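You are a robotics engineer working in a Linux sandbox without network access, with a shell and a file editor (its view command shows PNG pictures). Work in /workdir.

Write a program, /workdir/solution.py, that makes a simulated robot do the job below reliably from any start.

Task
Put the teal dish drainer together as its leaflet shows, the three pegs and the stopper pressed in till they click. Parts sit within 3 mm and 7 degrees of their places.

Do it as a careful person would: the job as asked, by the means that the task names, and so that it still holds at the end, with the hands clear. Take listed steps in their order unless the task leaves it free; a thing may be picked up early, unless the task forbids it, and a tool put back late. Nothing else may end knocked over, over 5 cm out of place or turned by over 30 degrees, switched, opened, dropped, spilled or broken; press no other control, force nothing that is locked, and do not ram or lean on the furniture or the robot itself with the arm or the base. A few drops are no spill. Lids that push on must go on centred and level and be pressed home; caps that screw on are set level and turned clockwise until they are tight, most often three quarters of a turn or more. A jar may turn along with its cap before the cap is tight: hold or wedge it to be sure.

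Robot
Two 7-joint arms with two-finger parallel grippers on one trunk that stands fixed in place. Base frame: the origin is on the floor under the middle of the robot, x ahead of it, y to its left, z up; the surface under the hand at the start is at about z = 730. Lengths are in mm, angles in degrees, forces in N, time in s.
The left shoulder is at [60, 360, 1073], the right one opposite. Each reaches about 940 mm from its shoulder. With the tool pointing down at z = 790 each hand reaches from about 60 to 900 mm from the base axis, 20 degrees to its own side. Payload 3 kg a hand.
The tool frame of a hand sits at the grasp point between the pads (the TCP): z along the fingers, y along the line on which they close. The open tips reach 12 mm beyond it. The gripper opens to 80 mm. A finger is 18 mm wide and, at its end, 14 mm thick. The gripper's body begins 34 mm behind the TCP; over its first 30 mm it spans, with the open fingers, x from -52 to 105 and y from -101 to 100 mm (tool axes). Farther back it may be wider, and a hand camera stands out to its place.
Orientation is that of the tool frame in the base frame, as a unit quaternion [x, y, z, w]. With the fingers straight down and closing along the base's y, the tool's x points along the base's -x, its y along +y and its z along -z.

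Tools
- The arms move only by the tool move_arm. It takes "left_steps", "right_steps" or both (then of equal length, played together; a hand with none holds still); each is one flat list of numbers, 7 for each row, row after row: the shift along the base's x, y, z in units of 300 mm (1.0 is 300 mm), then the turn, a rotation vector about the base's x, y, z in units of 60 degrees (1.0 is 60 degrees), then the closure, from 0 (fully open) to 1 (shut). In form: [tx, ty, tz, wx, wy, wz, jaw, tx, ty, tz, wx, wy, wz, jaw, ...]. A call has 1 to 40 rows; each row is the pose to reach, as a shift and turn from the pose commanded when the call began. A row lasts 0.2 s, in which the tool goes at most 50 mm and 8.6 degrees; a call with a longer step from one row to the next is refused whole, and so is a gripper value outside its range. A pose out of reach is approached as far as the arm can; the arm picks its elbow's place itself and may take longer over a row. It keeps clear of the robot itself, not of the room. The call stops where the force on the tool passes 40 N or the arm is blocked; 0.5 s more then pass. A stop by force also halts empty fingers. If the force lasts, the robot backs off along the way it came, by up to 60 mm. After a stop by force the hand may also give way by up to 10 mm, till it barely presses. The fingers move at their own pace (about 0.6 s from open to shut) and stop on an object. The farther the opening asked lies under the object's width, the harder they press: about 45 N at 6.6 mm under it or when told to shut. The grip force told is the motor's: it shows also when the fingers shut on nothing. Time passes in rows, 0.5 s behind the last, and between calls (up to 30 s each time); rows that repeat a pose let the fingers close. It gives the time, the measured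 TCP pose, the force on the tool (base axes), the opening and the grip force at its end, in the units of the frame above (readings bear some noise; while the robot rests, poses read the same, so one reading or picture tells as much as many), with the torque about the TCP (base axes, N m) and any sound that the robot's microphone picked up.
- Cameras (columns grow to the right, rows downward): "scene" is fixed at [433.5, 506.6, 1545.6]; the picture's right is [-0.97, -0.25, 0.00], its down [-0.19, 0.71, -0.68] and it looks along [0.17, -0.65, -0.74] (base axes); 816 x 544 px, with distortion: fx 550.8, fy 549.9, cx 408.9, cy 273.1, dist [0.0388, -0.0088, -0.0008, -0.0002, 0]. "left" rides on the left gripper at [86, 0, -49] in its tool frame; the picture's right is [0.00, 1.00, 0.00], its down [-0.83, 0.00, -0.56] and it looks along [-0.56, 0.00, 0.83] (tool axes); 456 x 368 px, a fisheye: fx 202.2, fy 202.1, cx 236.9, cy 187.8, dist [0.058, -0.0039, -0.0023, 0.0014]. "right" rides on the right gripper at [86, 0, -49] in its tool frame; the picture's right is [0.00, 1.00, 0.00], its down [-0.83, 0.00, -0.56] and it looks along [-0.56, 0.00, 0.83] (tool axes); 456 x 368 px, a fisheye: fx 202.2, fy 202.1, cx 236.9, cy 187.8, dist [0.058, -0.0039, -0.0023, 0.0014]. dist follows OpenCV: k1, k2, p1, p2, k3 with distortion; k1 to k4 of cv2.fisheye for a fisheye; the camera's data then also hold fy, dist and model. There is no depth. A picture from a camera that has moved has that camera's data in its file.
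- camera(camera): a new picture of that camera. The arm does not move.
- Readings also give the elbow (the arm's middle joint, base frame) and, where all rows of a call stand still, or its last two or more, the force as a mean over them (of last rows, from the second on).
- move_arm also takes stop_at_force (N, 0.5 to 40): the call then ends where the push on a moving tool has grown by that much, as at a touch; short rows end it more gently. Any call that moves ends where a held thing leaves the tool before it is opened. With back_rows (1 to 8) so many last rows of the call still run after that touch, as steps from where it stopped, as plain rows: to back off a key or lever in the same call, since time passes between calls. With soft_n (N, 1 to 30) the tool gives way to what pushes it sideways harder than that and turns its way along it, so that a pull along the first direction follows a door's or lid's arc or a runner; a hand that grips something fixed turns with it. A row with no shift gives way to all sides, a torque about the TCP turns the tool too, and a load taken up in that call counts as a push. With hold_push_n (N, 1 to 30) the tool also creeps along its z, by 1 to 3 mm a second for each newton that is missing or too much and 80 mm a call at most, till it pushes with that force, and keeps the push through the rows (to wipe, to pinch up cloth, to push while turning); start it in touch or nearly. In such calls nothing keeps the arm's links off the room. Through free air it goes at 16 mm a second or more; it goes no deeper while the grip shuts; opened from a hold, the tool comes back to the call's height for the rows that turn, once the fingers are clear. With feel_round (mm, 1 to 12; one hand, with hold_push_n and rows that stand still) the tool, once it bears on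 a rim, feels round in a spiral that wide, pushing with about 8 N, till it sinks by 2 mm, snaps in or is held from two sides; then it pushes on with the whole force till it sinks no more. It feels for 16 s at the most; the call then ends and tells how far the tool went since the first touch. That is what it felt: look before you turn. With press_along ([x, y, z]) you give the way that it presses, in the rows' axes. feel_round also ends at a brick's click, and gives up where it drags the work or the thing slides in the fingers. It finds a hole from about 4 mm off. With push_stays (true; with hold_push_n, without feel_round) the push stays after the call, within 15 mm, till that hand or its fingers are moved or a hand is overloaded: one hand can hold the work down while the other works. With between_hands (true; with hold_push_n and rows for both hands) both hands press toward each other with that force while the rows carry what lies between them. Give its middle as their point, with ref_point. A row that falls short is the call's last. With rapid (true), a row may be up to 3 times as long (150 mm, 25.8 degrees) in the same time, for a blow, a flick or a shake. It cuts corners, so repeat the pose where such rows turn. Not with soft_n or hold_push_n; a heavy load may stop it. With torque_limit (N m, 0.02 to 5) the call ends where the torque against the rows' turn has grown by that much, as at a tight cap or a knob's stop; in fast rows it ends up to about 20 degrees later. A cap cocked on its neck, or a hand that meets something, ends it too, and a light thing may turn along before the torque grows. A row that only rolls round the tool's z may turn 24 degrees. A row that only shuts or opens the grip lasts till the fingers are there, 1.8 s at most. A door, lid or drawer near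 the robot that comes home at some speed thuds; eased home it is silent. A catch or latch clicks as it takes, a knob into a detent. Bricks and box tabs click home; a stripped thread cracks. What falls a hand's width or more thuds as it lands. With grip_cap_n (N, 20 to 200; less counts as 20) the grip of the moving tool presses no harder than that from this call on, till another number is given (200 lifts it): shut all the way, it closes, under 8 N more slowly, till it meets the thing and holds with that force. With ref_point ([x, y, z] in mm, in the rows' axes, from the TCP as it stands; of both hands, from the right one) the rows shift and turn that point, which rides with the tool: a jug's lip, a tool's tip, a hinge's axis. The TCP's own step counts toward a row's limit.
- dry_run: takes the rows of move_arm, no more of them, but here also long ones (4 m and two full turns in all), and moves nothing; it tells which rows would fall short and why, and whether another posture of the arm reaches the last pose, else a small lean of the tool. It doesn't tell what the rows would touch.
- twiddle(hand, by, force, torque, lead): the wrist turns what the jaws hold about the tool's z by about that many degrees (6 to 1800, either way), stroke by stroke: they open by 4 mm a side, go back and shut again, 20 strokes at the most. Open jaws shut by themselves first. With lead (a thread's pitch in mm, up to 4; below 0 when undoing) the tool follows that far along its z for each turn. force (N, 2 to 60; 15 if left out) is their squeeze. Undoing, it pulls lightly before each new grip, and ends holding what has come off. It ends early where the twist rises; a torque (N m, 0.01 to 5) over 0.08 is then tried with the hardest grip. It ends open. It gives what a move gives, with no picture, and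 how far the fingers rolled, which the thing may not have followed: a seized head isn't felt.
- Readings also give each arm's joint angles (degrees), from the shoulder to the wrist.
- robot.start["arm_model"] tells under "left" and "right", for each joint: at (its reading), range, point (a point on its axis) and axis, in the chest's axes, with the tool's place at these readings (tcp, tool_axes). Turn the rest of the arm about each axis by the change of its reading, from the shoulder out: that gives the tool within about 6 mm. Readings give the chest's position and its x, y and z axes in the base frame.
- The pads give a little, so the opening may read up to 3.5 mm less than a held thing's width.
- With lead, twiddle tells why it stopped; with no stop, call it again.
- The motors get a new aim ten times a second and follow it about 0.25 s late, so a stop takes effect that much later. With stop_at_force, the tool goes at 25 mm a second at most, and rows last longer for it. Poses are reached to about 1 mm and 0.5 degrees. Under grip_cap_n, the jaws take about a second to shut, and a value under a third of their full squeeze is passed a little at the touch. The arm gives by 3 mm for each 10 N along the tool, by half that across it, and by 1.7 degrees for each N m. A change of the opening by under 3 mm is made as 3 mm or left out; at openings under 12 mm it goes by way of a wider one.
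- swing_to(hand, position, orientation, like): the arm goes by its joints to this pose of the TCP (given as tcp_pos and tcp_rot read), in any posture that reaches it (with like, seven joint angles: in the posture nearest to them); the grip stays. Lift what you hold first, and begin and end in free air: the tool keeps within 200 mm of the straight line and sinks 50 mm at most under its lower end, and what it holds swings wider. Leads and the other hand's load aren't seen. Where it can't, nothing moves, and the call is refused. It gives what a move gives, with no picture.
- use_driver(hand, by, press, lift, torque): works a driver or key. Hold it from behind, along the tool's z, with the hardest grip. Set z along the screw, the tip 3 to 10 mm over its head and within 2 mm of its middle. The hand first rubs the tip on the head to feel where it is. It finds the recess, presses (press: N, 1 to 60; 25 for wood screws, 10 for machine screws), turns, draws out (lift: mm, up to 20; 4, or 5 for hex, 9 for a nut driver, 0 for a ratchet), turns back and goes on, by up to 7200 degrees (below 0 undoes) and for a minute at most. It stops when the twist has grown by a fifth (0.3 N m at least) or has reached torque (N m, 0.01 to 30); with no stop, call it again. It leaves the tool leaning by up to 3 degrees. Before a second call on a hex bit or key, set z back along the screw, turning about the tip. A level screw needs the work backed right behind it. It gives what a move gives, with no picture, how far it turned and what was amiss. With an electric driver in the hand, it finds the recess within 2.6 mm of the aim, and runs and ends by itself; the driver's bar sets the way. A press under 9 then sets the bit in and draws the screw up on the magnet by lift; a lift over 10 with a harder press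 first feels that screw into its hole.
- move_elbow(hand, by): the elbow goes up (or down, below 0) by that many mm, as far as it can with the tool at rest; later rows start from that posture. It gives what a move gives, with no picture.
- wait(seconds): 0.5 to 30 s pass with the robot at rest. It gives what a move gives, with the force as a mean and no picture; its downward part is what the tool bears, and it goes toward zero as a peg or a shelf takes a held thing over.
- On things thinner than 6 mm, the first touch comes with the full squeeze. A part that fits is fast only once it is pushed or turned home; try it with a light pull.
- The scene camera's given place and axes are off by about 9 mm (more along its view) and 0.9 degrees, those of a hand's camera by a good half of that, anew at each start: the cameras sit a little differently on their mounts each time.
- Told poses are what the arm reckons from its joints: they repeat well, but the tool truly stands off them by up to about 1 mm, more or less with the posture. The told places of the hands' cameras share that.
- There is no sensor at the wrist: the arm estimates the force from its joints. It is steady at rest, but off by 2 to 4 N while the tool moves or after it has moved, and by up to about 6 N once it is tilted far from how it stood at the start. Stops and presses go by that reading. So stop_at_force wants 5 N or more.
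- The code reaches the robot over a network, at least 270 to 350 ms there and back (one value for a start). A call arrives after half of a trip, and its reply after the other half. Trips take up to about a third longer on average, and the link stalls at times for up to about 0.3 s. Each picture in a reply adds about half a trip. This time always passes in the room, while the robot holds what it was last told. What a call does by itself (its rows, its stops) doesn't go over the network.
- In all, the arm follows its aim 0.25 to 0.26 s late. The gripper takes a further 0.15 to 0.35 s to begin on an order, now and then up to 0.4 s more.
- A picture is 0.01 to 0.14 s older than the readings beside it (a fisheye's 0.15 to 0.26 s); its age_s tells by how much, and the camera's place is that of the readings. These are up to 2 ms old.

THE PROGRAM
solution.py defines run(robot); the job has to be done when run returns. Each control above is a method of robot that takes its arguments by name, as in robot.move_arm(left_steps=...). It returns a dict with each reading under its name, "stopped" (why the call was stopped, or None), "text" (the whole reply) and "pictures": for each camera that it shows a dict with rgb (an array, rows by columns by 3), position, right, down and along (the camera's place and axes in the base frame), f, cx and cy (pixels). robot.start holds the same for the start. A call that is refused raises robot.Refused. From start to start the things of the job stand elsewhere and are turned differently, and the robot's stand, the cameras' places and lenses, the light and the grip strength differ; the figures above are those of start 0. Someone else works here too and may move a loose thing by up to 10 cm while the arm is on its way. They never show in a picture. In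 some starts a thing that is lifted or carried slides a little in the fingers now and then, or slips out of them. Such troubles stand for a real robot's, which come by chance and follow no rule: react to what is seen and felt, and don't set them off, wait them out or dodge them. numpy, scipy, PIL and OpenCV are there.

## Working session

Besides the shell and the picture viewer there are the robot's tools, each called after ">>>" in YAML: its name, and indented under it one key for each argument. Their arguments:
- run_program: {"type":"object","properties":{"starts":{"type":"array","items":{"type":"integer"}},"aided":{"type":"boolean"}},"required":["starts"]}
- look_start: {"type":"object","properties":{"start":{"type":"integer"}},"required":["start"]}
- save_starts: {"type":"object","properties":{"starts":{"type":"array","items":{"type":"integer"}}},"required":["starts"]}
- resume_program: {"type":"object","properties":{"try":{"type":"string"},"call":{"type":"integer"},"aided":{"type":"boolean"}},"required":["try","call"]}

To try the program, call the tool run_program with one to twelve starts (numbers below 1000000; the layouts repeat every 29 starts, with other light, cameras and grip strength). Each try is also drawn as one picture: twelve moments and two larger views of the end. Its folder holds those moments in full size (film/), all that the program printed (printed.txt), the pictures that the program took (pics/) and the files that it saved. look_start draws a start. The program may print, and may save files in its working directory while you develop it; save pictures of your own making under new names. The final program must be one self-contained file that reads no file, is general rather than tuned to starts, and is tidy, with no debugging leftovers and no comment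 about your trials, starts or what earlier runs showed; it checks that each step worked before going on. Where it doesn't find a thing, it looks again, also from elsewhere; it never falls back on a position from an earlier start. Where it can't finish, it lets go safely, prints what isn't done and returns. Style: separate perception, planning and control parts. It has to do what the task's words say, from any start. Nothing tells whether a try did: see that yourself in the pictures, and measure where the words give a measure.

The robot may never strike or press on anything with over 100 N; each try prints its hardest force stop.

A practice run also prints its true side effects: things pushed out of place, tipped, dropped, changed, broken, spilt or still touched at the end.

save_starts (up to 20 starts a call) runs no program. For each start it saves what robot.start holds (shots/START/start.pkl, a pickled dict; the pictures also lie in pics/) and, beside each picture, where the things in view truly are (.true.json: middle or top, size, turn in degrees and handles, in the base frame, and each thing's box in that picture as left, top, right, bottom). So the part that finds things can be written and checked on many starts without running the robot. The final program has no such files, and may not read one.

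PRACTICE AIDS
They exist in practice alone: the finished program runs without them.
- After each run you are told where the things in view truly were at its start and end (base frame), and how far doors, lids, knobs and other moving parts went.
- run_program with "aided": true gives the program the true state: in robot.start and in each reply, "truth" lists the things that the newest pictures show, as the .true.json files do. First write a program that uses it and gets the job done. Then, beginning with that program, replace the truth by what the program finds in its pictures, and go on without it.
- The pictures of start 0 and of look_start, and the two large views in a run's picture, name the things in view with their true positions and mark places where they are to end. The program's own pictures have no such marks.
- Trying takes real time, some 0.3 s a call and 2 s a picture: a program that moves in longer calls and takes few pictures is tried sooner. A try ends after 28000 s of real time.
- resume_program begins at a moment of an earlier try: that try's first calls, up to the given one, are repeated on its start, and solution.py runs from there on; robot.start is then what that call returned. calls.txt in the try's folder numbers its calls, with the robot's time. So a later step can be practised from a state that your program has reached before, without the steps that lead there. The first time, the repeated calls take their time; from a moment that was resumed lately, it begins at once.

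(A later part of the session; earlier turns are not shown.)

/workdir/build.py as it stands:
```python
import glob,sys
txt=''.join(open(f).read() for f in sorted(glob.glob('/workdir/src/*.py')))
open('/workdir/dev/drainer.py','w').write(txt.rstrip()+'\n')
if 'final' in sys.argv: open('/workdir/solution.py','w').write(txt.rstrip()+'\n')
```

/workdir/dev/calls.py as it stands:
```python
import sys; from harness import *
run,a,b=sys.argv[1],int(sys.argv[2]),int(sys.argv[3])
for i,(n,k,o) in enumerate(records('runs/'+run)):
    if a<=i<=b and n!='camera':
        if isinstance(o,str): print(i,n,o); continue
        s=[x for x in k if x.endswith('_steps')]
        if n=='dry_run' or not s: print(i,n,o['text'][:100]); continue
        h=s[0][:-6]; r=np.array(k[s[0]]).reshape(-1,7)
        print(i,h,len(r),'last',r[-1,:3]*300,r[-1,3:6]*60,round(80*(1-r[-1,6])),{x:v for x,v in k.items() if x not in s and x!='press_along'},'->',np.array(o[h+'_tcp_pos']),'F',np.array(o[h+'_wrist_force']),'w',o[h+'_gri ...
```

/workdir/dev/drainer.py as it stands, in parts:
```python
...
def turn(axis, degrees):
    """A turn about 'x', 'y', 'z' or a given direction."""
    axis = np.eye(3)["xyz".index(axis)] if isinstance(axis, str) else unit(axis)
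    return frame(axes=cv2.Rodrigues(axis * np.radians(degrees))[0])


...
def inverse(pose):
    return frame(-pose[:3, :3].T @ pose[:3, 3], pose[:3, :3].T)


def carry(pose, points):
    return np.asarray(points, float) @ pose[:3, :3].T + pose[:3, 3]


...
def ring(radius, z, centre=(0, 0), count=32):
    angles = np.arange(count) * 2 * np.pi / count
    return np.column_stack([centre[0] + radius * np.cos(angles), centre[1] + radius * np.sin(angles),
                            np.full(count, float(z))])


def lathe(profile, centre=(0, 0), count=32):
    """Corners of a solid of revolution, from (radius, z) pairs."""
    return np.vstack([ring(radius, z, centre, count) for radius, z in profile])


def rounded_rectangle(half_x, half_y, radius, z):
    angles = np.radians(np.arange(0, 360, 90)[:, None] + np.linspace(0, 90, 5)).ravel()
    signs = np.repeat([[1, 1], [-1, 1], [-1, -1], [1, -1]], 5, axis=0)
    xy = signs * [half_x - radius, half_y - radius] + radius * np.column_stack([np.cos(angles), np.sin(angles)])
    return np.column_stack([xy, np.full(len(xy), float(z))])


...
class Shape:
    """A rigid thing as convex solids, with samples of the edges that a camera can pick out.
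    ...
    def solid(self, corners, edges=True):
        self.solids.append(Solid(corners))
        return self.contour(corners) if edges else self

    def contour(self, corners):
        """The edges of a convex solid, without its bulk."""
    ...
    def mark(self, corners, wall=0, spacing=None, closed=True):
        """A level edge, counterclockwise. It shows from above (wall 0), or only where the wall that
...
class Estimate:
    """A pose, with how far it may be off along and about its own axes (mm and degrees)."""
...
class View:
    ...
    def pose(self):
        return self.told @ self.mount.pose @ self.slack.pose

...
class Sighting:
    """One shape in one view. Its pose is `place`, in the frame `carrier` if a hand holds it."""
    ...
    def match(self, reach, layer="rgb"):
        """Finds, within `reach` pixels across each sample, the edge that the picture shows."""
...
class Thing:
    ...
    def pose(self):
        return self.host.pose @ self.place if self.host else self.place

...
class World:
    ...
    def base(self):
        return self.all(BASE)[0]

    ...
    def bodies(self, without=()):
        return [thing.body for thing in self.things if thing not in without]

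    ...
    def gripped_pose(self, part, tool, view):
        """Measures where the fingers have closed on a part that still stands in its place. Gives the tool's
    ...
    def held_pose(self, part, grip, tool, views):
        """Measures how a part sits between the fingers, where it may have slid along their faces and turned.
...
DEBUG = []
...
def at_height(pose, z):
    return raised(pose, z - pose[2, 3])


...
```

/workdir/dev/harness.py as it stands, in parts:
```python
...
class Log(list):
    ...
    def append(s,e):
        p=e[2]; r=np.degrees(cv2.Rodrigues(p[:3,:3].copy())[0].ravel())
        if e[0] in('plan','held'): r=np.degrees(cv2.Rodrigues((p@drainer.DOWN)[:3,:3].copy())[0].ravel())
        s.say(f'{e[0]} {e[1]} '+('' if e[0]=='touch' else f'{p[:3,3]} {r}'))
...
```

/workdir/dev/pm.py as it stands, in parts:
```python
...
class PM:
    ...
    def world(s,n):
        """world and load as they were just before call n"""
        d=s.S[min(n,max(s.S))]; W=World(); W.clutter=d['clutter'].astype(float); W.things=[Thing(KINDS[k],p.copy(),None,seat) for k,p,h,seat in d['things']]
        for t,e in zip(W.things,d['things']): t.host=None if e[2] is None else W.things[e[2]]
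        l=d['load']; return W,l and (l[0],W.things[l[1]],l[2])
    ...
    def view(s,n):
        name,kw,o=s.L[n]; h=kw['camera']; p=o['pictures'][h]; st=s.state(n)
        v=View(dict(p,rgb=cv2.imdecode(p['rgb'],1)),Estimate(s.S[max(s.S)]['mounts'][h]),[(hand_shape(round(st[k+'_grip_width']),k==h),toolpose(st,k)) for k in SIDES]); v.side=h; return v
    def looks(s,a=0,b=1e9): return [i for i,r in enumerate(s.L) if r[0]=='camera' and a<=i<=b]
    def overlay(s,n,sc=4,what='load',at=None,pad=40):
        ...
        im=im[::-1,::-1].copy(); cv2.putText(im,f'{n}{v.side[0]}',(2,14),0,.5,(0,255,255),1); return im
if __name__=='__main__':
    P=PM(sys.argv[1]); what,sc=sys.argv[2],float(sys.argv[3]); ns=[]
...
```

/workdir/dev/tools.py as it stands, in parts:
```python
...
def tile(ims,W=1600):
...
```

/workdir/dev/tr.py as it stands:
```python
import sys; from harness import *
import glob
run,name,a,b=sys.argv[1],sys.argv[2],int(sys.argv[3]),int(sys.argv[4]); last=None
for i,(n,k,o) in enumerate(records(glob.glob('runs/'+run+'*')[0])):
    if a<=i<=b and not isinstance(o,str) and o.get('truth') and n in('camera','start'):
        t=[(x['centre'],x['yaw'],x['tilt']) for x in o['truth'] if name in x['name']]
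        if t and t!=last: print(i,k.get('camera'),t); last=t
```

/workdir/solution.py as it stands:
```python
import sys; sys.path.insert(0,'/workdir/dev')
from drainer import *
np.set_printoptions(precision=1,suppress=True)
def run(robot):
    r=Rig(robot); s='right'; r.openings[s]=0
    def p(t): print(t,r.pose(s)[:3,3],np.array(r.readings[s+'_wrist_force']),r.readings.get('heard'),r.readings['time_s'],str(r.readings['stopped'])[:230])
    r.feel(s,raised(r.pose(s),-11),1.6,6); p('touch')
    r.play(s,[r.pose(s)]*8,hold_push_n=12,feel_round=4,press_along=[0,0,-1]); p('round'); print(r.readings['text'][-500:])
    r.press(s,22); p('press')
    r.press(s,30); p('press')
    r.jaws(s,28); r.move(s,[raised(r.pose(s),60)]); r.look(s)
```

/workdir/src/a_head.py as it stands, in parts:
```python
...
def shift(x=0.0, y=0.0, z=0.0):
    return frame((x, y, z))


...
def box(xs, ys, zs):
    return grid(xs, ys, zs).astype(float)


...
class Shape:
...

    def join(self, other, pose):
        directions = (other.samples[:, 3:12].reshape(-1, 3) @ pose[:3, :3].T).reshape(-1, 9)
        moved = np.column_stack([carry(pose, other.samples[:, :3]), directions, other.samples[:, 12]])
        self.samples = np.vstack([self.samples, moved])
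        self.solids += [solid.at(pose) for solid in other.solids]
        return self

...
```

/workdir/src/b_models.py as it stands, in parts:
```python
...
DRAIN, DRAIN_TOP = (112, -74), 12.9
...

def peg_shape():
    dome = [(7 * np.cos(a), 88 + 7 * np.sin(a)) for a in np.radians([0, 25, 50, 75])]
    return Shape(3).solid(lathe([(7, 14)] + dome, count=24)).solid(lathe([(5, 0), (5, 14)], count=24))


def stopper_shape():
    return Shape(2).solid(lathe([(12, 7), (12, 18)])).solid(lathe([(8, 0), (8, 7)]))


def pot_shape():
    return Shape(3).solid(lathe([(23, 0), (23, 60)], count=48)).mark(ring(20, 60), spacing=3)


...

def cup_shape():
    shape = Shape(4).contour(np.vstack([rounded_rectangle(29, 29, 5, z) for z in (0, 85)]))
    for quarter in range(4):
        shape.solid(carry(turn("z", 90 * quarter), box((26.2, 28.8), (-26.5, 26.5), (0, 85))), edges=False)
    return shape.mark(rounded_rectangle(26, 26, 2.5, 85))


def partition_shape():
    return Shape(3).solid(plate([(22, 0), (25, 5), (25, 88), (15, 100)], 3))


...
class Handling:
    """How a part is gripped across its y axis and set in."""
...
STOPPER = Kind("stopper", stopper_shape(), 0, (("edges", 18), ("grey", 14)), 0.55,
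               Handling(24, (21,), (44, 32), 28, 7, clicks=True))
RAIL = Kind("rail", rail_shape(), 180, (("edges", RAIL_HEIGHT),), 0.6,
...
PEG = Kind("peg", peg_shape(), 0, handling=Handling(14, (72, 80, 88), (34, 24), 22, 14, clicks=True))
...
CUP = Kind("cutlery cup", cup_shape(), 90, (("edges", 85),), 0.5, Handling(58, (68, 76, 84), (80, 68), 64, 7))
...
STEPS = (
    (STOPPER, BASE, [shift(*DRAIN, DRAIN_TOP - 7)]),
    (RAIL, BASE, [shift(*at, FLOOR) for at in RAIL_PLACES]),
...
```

View /workdir/v/pm.png

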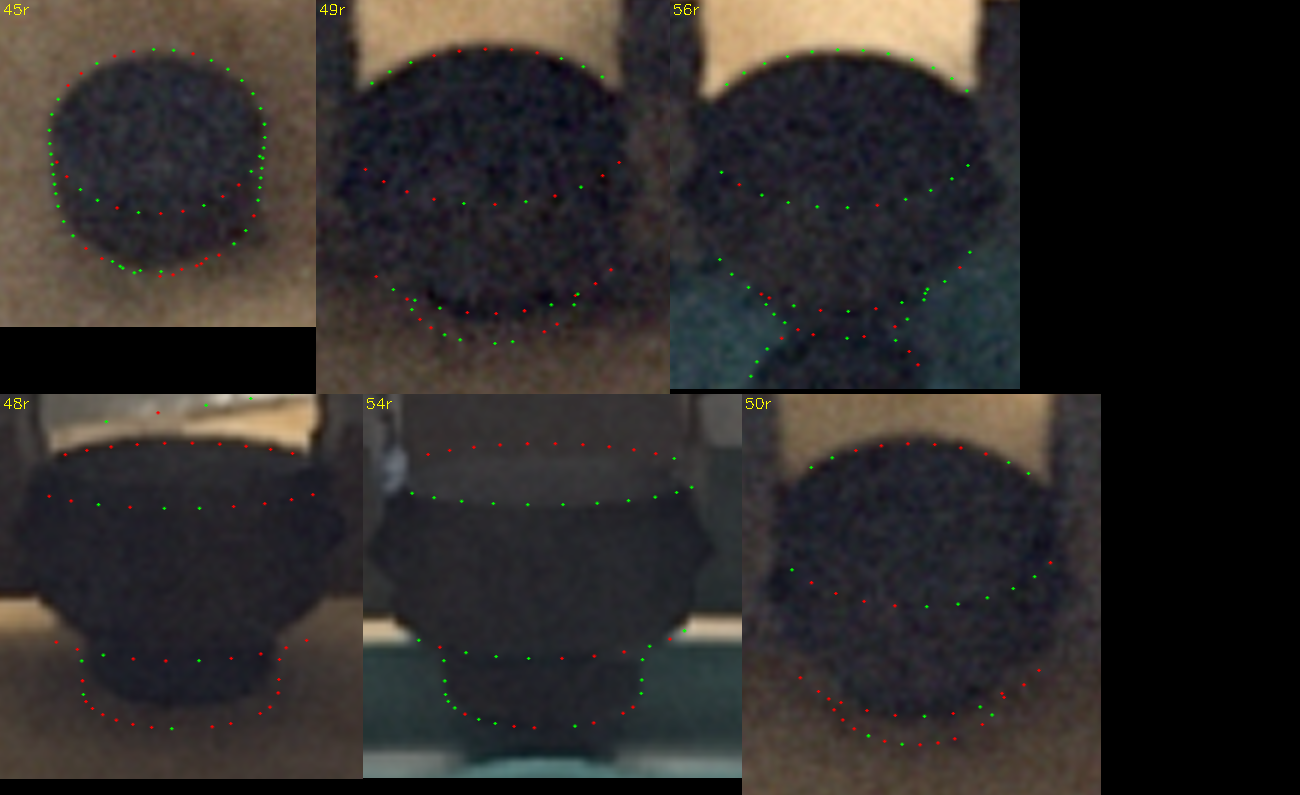

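```bash
cd /workdir && ./py dev/tr.py 017_start122 stopper 0 125 | tr '\n' ' '; ./py dev/tr.py 017_start122 base 0 125; ./py dev/calls.py 017_start122 44 62 | cut -c1-150; head -14 runs/017_start122/dbg.txt | grep 'calib\|stopper'; grep touch runs/017_start122/dbg.txt | tail -4; cat > /tmp/m.py <<'E'
from pm import *
for r in sorted(glob.glob('runs/017*')):
    P=PM(r[5:]); d=P.S[max(P.S)]; W,_=P.world(50)
    print(r[-3:],[ (m[:3,3].round(1).tolist(),np.degrees(cv2.Rodrigues(m[:3,:3].copy())[0].ravel()).round(2).tolist()) for m in d['mounts'].values()],W.base.pose[2,3].round(1))
E
./py /tmp/m.py
```

```text
0 None [([882.0, -376.0, 739.0], 2.0, 0)] 48 right [([882.0, -376.0, 740.0], 3.0, 0)] 54 right [([509.0, -258.0, 764.0], 129.0, 1)] 62 right [([508.0, -258.0, 762.0], 129.0, 1)] 70 right [([508.0, -258.0, 763.0], 129.0, 1)] 76 right [([505.0, -258.0, 762.0], 129.0, 0)] 84 right [([506.0, -257.0, 763.0], 129.0, 0)] 90 right [([505.0, -256.0, 762.0], 129.0, 0)] 98 right [([507.0, -258.0, 763.0], 129.0, 0)] 104 right [([504.0, -257.0, 762.0], 129.0, 0)] 110 right [([507.0, -257.0, 762.0], 129.0, 1)] 116 right [([505.0, -259.0, 762.0], 129.0, 1)] 117 left [([505.0, -258.0, 762.0], 129.0, 1)] 125 right [([882.0, -377.0, 750.0], 3.0, 1)] 0 None [([597.0, -158.0, 740.0], -98.0, 0)]
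76 right [([597.0, -158.0, 740.0], -99.0, 0)]
90 right [([596.0, -158.0, 740.0], -99.0, 0)]
45 right 3 last [  0.9   0.5 -27.7] [ 0.1  0.1 -0.2] 44 {} -> [ 881.3 -376.6  769.5] F [-0.1 -2.2 -1. ] w 44.1  
46 right 5 last [ -0.    0.  -19.1] [-0.1  0.2  0.2] 44 {'stop_at_force': 7.0} -> [ 881.3 -376.9  750.7] F [-0.4 -2.  -1.1] w 44.1  
47 right 5 last [0. 0. 0.] [0. 0. 0.] 0 {} -> [ 881.8 -377.   750.5] F [-1.1 -0.9 -1.6] w 21.5  
49 right 5 last [ 0.  0. 26.] [0. 0. 0.] 0 {} -> [ 881.9 -376.7  776.6] F [-2.4 -1.8  0.6] w 21.5  
50 right 21 last [-373.2  118.    43.7] [ -0.1  -0.1 126.6] 0 {} -> [ 508.3 -258.7  820.1] F [ 0.  -2.4 -2.2] w 21.5  
51 right 10 last [  0.4   0.  -44.8] [-0.3 -0.1 -0.1] 0 {'stop_at_force': 7.0} -> [ 509.2 -258.4  775.3] F [-0.9  0.1 -2. ] w 22.3  
52 dry_run every row is in reach
53 left 17 last [ -26.  -540.8 -122.6] [-13.  -22.3 -59.3] 80 {} -> [ 423.7 -111.4  927.1] F [-0.5  0.3  1.7] w 80.0  
56 right 3 last [-1.3 -0.1 -6.7] [0.5 0.1 0. ] 0 {} -> [ 507.4 -259.   769.2] F [-0.3 -2.2 -1.5] w 22.6  
57 right 2 last [ 0.5  0.4 -5. ] [-0.2 -0.2  0. ] 0 {} -> [ 507.7 -258.8  764.1] F [ 1.8 -0.4 -0.5] w 22.6  
58 right 9 last [  0.2   0.2 -11.4] [-0.2 -0.2  0. ] 0 {'stop_at_force': 6} -> [ 508.1 -258.4  758.8] F [-0.2 -0.3  1.1] w 22.6  stopped in row 6 (rig
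59 right 8 last [0. 0. 0.] [0. 0. 0.] 0 {'hold_push_n': 10} -> [ 508.4 -258.5  758.6] F [-2.5 -0.8  9.5] w 22.6  
60 right 4 last [ 0.   0.  15.1] [0. 0. 0.] 0 {} -> [ 508.2 -258.6  770.1] F [-0.8 -1.9 -1.5] w 22.6  
61 right 2 last [0.2 0.1 3.6] [0. 0. 0.] 0 {} -> [ 508.3 -258.4  773.5] F [-0.7 -0.7 -2.3] w 22.6  
  40    84s calibrate [0.9 0.9 0.9 0.9 0.9 0.9 0.9 0.9 0.8 0.9 0.9] [ 597.8 -158.7  729.8] [  0.1   0.  -98.4]
  40    84s stopper [0.65, 0.45, 0.34, 0.24, 0.38] [ 881.5 -376.9  729.7] [0. 0. 0.]
  41    84s plan ('stopper', 'right', (11.5)) [ 0.  0. 21.] [  7.9 -19.   44.5]
  44   122s track stopper 0.5 [-0.3  0.4 -0.3] [0. 0. 0.]
 108   213s touch ((7.0), array([0.1, 0.2])) 
 114   220s touch ((6.6), array([1.3, 0.5])) 
 120   227s touch ((7.2), array([ 0.1, -1.1])) 
 128   246s touch ((0.3), array([ 0.1, -0.1])) 
101 [([6.9, -9.4, 1.8], [0.3, 0.1, 0.19]), ([-0.3, 0.1, -2.9], [-0.58, 0.19, 0.11])] 729.9
104 [([2.8, 4.7, -7.7], [0.09, 0.24, 0.57]), ([1.7, 0.5, 0.8], [-0.49, -0.41, -0.31])] 730.0
106 [([-1.6, 0.6, 0.3], [0.14, 0.01, -0.08]), ([3.2, 5.8, 2.3], [0.39, -0.19, 0.49])] 729.4
116 [([-1.4, 0.5, -9.3], [-0.16, -0.27, -0.97]), ([-2.0, -3.3, -0.1], [-0.29, 0.67, 0.36])] 730.0
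117 [([2.5, 0.1, 0.8], [-0.31, 0.31, 0.49]), ([3.2, 2.5, -1.0], [-0.02, -0.25, 0.52])] 729.4
118 [([2.2, 1.0, -7.4], [-0.42, 0.65, -0.47]), ([0.2, -2.2, 3.4], [-0.12, 0.43, 0.36])] 729.9
119 [([0.4, 3.8, -7.7], [-0.3, 0.19, 0.23]), ([-0.3, 3.3, -3.5], [0.98, 0.55, 0.25])] 729.8
122 [([0.8, 5.1, 1.5], [-0.04, -0.65, -0.06]), ([0.9, 1.7, 4.4], [-0.38, -0.56, 0.28])] 729.8
123 [([-1.1, -1.9, 3.8], [-0.18, -0.28, -0.32]), ([-1.5, 5.1, 2.3], [-0.47, -0.19, -0.32])] 729.8
```

```bash
cd /workdir && cat > /tmp/s.py <<'E'
from pm import *
ims=[]
P=PM('017_start116'); print(P.looks(375,400))
L=P.looks(375,400)
ims.append(P.overlay(L[0],3,'cutlery cup',pad=30)); ims.append(P.overlay(L[2],2,'load',pad=30)); ims.append(P.overlay(L[3],5,'load',pad=30))
cv2.imwrite('v/pm.png',tile(ims,1400))
E
./py /tmp/s.py; grep -A14 'plan (.cut' runs/017_start116/dbg.txt | grep -v DRY | cut -c1-110
```

```text
[377, 381, 388, 389, 394, 395, 400]
 375   841s plan ('cutlery cup', 'right', (2.7)) [ 0.  0. 68.] [  0.  -0. 180.]
 377   846s track cutlery cup 0.53 [-1.1 -0.5 -0.1] [-0.  -0.   0.8]
 381   852s held gripped 0.47 [0.3 0.3 0.5] [-0.1  0.1 67.9] [   0.6    0.  -179.8]
 389   870s track base 0.73 [-0.  -0.2  0.3] [-0.  0. -0.]
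 389   870s dheld 0.56 [-0.4 -0.1  0.7] [0.1 0.2 0.7]
 389   870s dheld 0.6 [-0.3 -0.1  1.6] [ 0.2 -0.5  0.6]
 392   876s touch ((8.7), array([-0.3,  0.1])) 
 395   877s track base 0.72 [ 0.6  0.1 -0.1] [-0.  0. -0.]
 395   877s dheld 0.57 [ 0.2 -0.2  0.5] [-0.1  0.4  0.3]
 395   877s dheld 0.61 [ 0.6 -0.   1.1] [ 0.3 -0.5  0.3]
 398   883s touch ((8.2), array([-0.2, -0.4])) 
 401   884s track base 0.72 [0.6 0.2 0.2] [-0.  0. -0.]
 401   884s dheld 0.6 [0.3 0.2 0.4] [ 0.3 -0.8  0.4]
 401   884s dheld 0.6 [0.3 0.2 0.4] [ 0.4 -0.9  0.3]
 404   891s touch ((-0.2), array([ 1.2, -0.2])) 
```

View /workdir/v/pm.png

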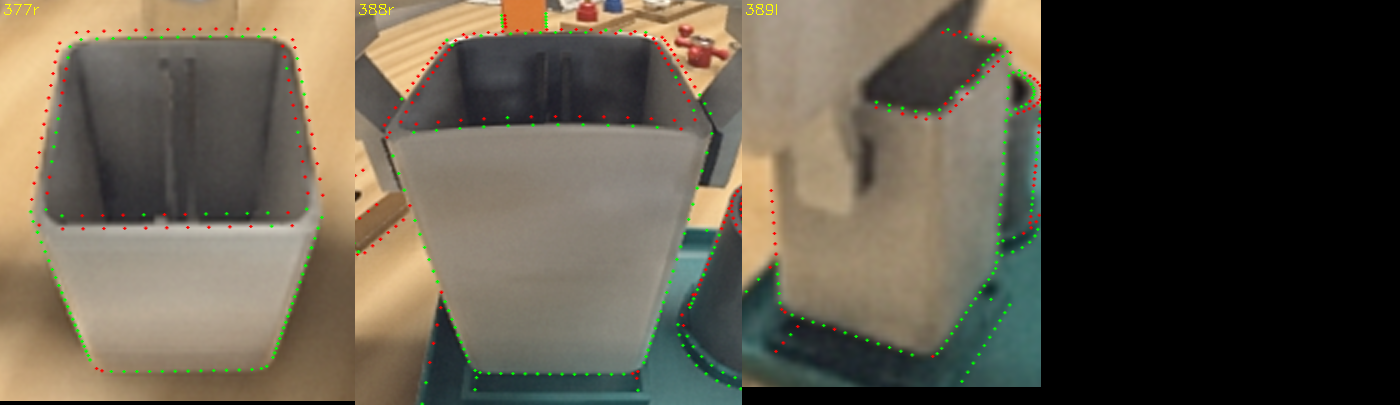

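```bash
cd /workdir && cat > dev/parfit.py <<'E'
from pm import *
RUNS=['017_start104','017_start106','017_start116','017_start118','017_start123']
def cases(kind,runs=RUNS,per=1):
    C=[]
    for r in runs:
        P=PM(r); ls=P.looks(40); n0=0
        for n in ls:
            W,l=P.world(n+1); 
            if l and l[1].kind is kind:
                tool=P.tool(n,l[0]); v=P.view(n)
                if P.L[n-1][0]=='camera': continue
                two=P.L[n+1][0]=='camera'; W2,l2=P.world(n+1+two)
                vs=[v]+([P.view(n+1)] if two else [])
                C.append((vs,tool@inverse(l2[2]),W2.bodies([l2[1]]),not two))
                if not two:
                    m=ls[ls.index(n)-1]; C.append(([P.view(m)],tool@inverse(l2[2]),W2.bodies([l2[1]]),True))
                n0+=two
                if n0>=per: break
    return C
def score(shape,C,rnd):
    s=[];dz=[]
    for vs,pose,bl,onT in C:
        e=Estimate(pose,(1.5,1.5,1.),(.3,.3,0 if rnd else 1)); S=[Sighting(v,shape,e,bl,hand_margin=1) for v in vs]; fit(S,(3,2,1.5))
        a=[]
        for x in S:
            if len(x.points): x.match(2.5); a.append(x.weights*np.exp(-(x.offsets/.7)**2))
        s.append(np.concatenate(a).mean()); dz.append(e.moved[2])
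    return np.mean(s),np.mean(dz)
def descend(make,p,C,rnd,steps=(.8,.4)):
    best,dz=score(make(**p),C,rnd); print('start',round(best,3),round(dz,2))
    for st in steps:
        for k in p:
            for sg in(1,-1):
                moved=False
                while True:
                    q=dict(p); q[k]=round(p[k]+sg*st,2)
                    try: s,d=score(make(**q),C,rnd)
                    except Exception: break
                    if s<=best+.001: break
                    p,best,dz,moved=q,s,d,True
                if moved: break
        print(p,round(best,3),round(dz,2),flush=True)
    return p
if __name__=='__main__':
    w=sys.argv[1]
    if w=='cup':
        def make(half,r,top,bot,inner,itop,ir,ch):
            sh=Shape(4).contour(np.vstack([rounded_rectangle(half,half,r,z) for z in (bot,top)]))
            sh.samples=sh.samples[~((sh.samples[:,2]>top-.1)&(sh.samples[:,12]>0))|True]
            sh.samples[sh.samples[:,2]>top-.1,12]=ch>0
            for q in range(4): sh.solid(carry(turn("z",90*q),box((inner+.2,half-.2),(-26,26),(0,min(top,itop)-.1))),edges=False)
            return sh.mark(rounded_rectangle(inner,inner,ir,itop))
        descend(make,dict(half=29,r=5,top=84.5,bot=0.,inner=26.8,itop=84.5,ir=3,ch=.5),cases(CUP),False)
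    if w=='stopper':
        def make(r,top,neck,pr,ch,bot,tc): return Shape(2).solid(lathe([(r,neck),(r,top-abs(tc)-.01),(r-abs(tc),top)])).solid(lathe([(pr-abs(ch),bot),(pr,bot+abs(ch)+.01),(pr,neck)]))
        descend(make,dict(r=12,top=18,neck=6,pr=8,ch=1.2,bot=0,tc=0),cases(STOPPER,RUNS+['017_start101','017_start122','017_start117','017_start119']),True)
    if w=='peg':
        def make(r,top,dome,neck,pr,bot,ch):
            d=[(r*np.cos(a),top-dome+dome*np.sin(a)) for a in np.radians([0,25,50,75])]
            return Shape(3).solid(lathe([(r,neck)]+d,count=24)).solid(lathe([(pr-abs(ch),bot),(pr,bot+abs(ch)+.01),(pr,neck)],count=24))
        descend(make,dict(r=7,top=95,dome=7,neck=14,pr=5,bot=0,ch=.8),cases(PEG,per=2),True)
    if w=='pot':
        def make(r,top,bot,inner,itop): return Shape(3).solid(lathe([(r,bot),(r,top)],count=48)).mark(ring(inner,max(itop,top)),spacing=3)
        descend(make,dict(r=23,top=60,bot=0,inner=20,itop=60),cases(POT),True)
E
(timeout 550 ./py dev/parfit.py cup > /tmp/a.txt 2>&1; timeout 200 ./py dev/parfit.py pot >> /tmp/a.txt 2>&1) & (timeout 280 ./py dev/parfit.py stopper; timeout 280 ./py dev/parfit.py peg) > /tmp/b.txt 2>&1; wait; cat /tmp/a.txt /tmp/b.txt
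```

```text
start 0.521 -0.04
{'half': 29, 'r': 4.2, 'top': 83.7, 'bot': 0.0, 'inner': 28.4, 'itop': 84.5, 'ir': 3, 'ch': -0.3} 0.611 0.14
{'half': 29, 'r': 4.2, 'top': 83.7, 'bot': 0.8, 'inner': 28.4, 'itop': 84.5, 'ir': 3, 'ch': -0.3} 0.619 0.12
start 0.703 -0.16
{'r': 23, 'top': 60, 'bot': 0.8, 'inner': 20, 'itop': 60} 0.72 -0.1
{'r': 23, 'top': 60, 'bot': 0.8, 'inner': 20, 'itop': 60} 0.72 -0.1
Traceback (most recent call last):
  File "/workdir/dev/parfit.py", line 56, in <module>
    descend(make,dict(r=12,top=18,neck=6,pr=8,ch=1.2,bot=0,tc=0),cases(STOPPER,RUNS+['017_start101','017_start122','017_start117','017_start119']),True)
    ~~~~~~~^^^^^^^^^^^^^^^^^^^^^^^^^^^^^^^^^^^^^^^^^^^^^^^^^^^^^^^^^^^^^^^^^^^^^^^^^^^^^^^^^^^^^^^^^^^^^^^^^^^^^^^^^^^^^^^^^^^^^^^^^^^^^^^^^^^^^^^^^^^^^
  File "/workdir/dev/parfit.py", line 30, in descend
    best,dz=score(make(**p),C,rnd); print('start',round(best,3),round(dz,2))
            ~~~~~^^^^^^^^^^^^^^^^^
  File "/workdir/dev/parfit.py", line 27, in score
    s.append(np.concatenate(a).mean()); dz.append(e.moved[2])
             ~~~~~~~~~~~~~~^^^
ValueError: need at least one array to concatenate
start 0.592 -0.3
{'r': 7, 'top': 94.2, 'dome': 9.4, 'neck': 12.4, 'pr': 5, 'bot': 0, 'ch': 0.8} 0.642 0.44
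{'r': 7, 'top': 94.2, 'dome': 9.8, 'neck': 12.4, 'pr': 5, 'bot': 0, 'ch': 0.8} 0.646 0.5
```

```bash
cd /workdir && python3 - <<'E'
s=open('dev/parfit.py').read()
s=s.replace("        s.append(np.concatenate(a).mean())","        s.append(np.concatenate(a+[[0]]).mean())")
a=s.index("        def make(half,r,top,bot,inner"); b=s.index("    if w=='stopper'")
s=s[:a]+'''        def make(half,r,top,lip,bot,inner,itop):
            prof=[(half-abs(bot),0),(half,abs(bot)+.01)]+[(half-lip+lip*np.cos(a),top-lip+lip*np.sin(a)) for a in np.radians([0,30,60,90])]
            sh=Shape(4).contour(np.vstack([rounded_rectangle(h,h,r-half+h,z) for h,z in prof])); sh.samples[:,12]=0
            for q in range(4): sh.solid(carry(turn("z",90*q),box((26.4,half-.6),(-26,26),(1,top-1))),edges=False)
            return sh.mark(rounded_rectangle(inner,inner,r-half+inner,itop),wall=1)
        descend(make,dict(half=29,r=4.5,top=85,lip=1.4,bot=.5,inner=27.6,itop=85),cases(CUP),False,(.4,.2))
'''+s[b:]
open('dev/parfit.py','w').write(s)
E
(timeout 500 ./py dev/parfit.py cup > /tmp/a.txt 2>&1) & (timeout 400 ./py dev/parfit.py stopper) > /tmp/b.txt 2>&1; wait; cat /tmp/a.txt /tmp/b.txt
cat > /tmp/s.py <<'E'
from pm import *
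ims=[]
P=PM('017_start116'); L=P.looks(272,297); print(L)
ims+= [P.overlay(L[1],4,'load',pad=30),P.overlay(L[2],4,'load',pad=30),P.overlay(L[3],7,'load',pad=30)]
P=PM('017_start118'); L=P.looks(282,310); print(L)
ims+= [P.overlay(L[2],4,'load',pad=30),P.overlay(L[3],7,'load',pad=30)]
cv2.imwrite('v/pm.png',tile(ims,1100))
E
./py /tmp/s.py
```

```text
start 0.655 -0.15
{'half': 29, 'r': 4.5, 'top': 85, 'lip': 1.4, 'bot': 1.3, 'inner': 27.6, 'itop': 85} 0.67 -0.2
{'half': 28.8, 'r': 4.7, 'top': 84.8, 'lip': 1.4, 'bot': 1.3, 'inner': 27.4, 'itop': 84.8} 0.693 0.39
start 0.434 -0.36
{'r': 12, 'top': 17.2, 'neck': 7.6, 'pr': 8, 'ch': 1.2, 'bot': 0, 'tc': 0} 0.51 0.27
{'r': 12, 'top': 17.2, 'neck': 7.6, 'pr': 8, 'ch': 1.2, 'bot': 0, 'tc': 0} 0.51 0.27
[274, 278, 285, 286, 295]
[284, 288, 295, 296, 306]
```

View /workdir/v/pm.png

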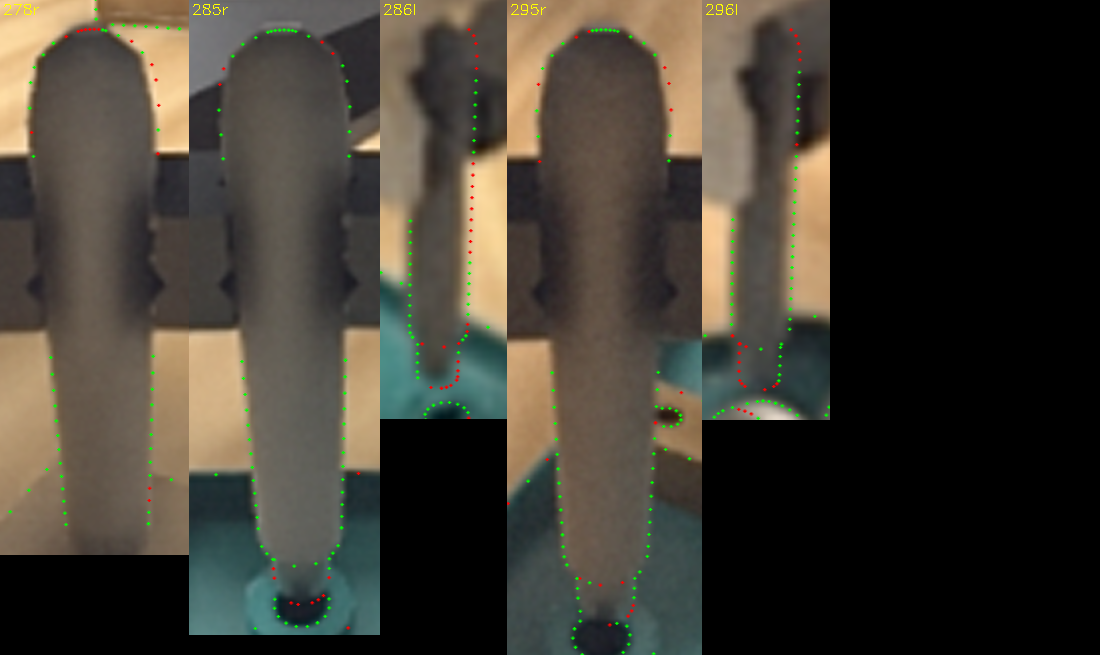

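```bash
cd /workdir && python3 - <<'E'
s=open('src/b_models.py').read()
a=s.index('def peg_shape'); b=s.index('def pot_shape')
s=s[:a]+'''def peg_shape():
    dome = [(7 * np.cos(a), 85.3 + 9.7 * np.sin(a)) for a in np.radians([0, 25, 50, 75])]
    body, spigot = lathe([(6.2, 13), (7, 14)] + dome, count=24), lathe([(3.8, 0), (5, 1.5), (5, 13)], count=24)
    return Shape(3).solid(body).solid(spigot).rounded()


def stopper_shape():
    head, plug = lathe([(11, 7), (12, 8.2), (12, 16.8), (11, 18)]), lathe([(6.7, 0), (8, 1.3), (8, 7)])
    return Shape(2).solid(head).solid(plug).rounded()


'''+s[b:]
s=s.replace("lathe([(23, 0), (23, 60)], count=48)","lathe([(23, 0.6), (23, 60)], count=48)")
a=s.index('def cup_shape'); b=s.index('def partition_shape')
s=s[:a]+'''def cup_shape():
    profile = [(27.6, 0), (28.9, 1.3)] + [(27.5 + 1.4 * np.cos(a), 83.6 + 1.4 * np.sin(a)) for a in np.radians([0, 30, 60, 90])]
    shape = Shape(4).contour(np.vstack([rounded_rectangle(half, half, half - 24.2, z) for half, z in profile])).rounded()
    for quarter in range(4):
        shape.solid(carry(turn("z", 90 * quarter), box((26.4, 28.3), (-26, 26), (1, 84))), edges=False)
    return shape.mark(rounded_rectangle(27.5, 27.5, 3.3, 85), wall=1)


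'''+s[b:]
s=s.replace("shift(*DRAIN, DRAIN_TOP - 7)","shift(*DRAIN, 6.5)").replace("Handling(24, (21,), (44, 32), 28, 7, clicks=True)","Handling(24, (21,), (44, 32), 28, 6.5, clicks=True)")
open('src/b_models.py','w').write(s)
s=open('src/a_head.py').read()
s=s.replace('''    def join(self, other, pose):''','''    def rounded(self):
        """Lets none of its edges so far count as a crease."""
        self.samples[:, 12] = 0
        return self

    def join(self, other, pose):''')
open('src/a_head.py','w').write(s)
E
python3 build.py; cat > /tmp/h.py <<'E'
from parfit import *
def test(kind,runs,per=1):
    o=''
    for r in runs:
        P=PM(r); ls=P.looks(40); drainer.DEBUG=[]; k=0
        for n in ls:
            W,l=P.world(n)
            if l and l[1].kind is kind and P.L[n-1][0]!='camera' and P.L[n+1][0]!='camera':
                tool=P.tool(n,l[0]); l[1].place=at_height(l[1].pose,730) if l[1].host is None else l[1].place
                g=W.gripped_pose(l[1],tool,P.view(n)); a=drainer.DEBUG[-1][1]
                m=ls[ls.index(n)+1]; W,l=P.world(m); W.held_pose(l[1],g,P.tool(m,l[0]),[P.view(m),P.view(m+1)])
                print(r[-3:],a,[(d[1],d[2][:3,3].round(1).tolist()) for d in drainer.DEBUG[-2:]]); k+=1
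                if k>=per: break
test(STOPPER,RUNS+['017_start101','017_start122','017_start117','017_start119']); test(CUP,RUNS); test(PEG,RUNS)
E
./py /tmp/h.py
```

```text
104 gripped 0.71 [0.2 0.1 0.1] [(0.57, [-0.2, -0.3, -0.4]), (0.57, [-0.3, -0.2, 0.1])]
106 gripped 0.45 [ 0.5 -0.2  0.1] [(0.57, [0.2, 0.1, 0.2]), (0.58, [0.3, 0.2, 0.2])]
116 gripped 0.55 [-0.7  0.6 -0.1] [(0.63, [0.6, 0.5, -0.7]), (0.55, [3.2, 0.3, -0.1])]
118 gripped 0.00 [0. 0. 0.] [(0.47, [0.1, 0.2, -0.2]), (0.32, [-7.6, -0.2, -18.6])]
123 gripped 0.52 [-0.5  0.2 -0.1] [(0.54, [0.2, 0.1, -0.0]), (0.53, [2.1, 0.1, 0.1])]
101 gripped 0.55 [ 0.1 -0.2  0.2] [(0.53, [0.0, 0.3, -0.4]), (0.55, [1.5, 0.2, -0.4])]
122 gripped 0.62 [-1.6 -0.  -0. ] [(0.56, [0.8, 0.5, 0.1]), (0.28, [-10.2, -0.0, -5.4])]
117 gripped 0.60 [-0.5  0.1  0. ] [(0.58, [0.3, 0.1, 0.0]), (0.63, [1.8, 0.1, 0.4])]
119 gripped 0.59 [-0.7  0.4 -0.1] [(0.63, [0.6, -0.0, -0.5]), (0.64, [0.8, -0.0, -0.6])]
104 gripped 0.65 [-0.3 -0.4 -0.4] [(0.73, [-0.5, 1.5, -0.3]), (0.73, [-0.5, 1.5, -0.3])]
106 gripped 0.78 [-1.  -0.   0.1] [(0.78, [0.2, 0.1, -0.0]), (0.78, [0.2, 0.1, -0.0])]
116 gripped 0.76 [ 0.3  0.2 -0.1] [(0.76, [-0.1, 0.1, 0.3]), (0.76, [-0.1, 0.1, 0.3])]
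118 gripped 0.71 [-0.1  0.3 -0.1] [(0.69, [-0.7, 0.4, 0.3]), (0.69, [-0.7, 0.4, 0.3])]
123 gripped 0.74 [-0.3  0.7 -0.3] [(0.74, [0.1, 0.1, 0.0]), (0.75, [0.2, 0.1, -0.0])]
104 gripped 0.52 [-0.6 -0.1 -0.1] [(0.58, [0.5, 0.1, -0.7]), (0.6, [0.4, 0.1, -0.6])]
106 gripped 0.66 [-1.6  0.1 -0.6] [(0.68, [0.6, 0.2, -0.4]), (0.54, [-8.9, -0.1, 3.1])]
116 gripped 0.65 [-1.8  1.  -0.3] [(0.66, [1.8, -0.2, -0.5]), (0.71, [3.1, -0.2, -1.0])]
118 gripped 0.55 [-0.6  0.2  0. ] [(0.73, [0.6, 0.2, -0.5]), (0.73, [0.6, 0.2, -0.5])]
123 gripped 0.48 [-0.7  0.  -0.2] [(0.69, [-0.0, -0.4, -1.1]), (0.69, [-0.4, -0.4, -0.9])]
```

```bash
cd /workdir && wc -l src/*.py && ls dev runs
```

```text
  267 src/a_head.py
  195 src/b_models.py
  229 src/c_vision.py
  268 src/d_world.py
  355 src/e_plan.py
   97 src/f_rig.py
  294 src/g_job.py
 1705 total
dev:
__pycache__
calls.py
cam.py
drainer.py
ex.py
fitdev.py
gbase.py
harness.py
mkworlds.py
parfit.py
ph.py
pm.py
sheet.py
sol_dev.py
summ.py
t_plan.py
t_world.py
tools.py
top.py
tr.py

runs:
002_start1
004_start8
005_start8
006_start8
007_start0
008_start100
008_start101
008_start102
008_start103
008_start104
008_start105
008_start106
008_start107
008_start108
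008_start109
009_start100
010_start100
011_start100
012_start100
013_start100
014_start100
015_start100
015_start117
016_start100
016_start117
017_start101
017_start104
017_start106
017_start116
017_start117
017_start118
017_start119
017_start122
017_start123
018_start101
```

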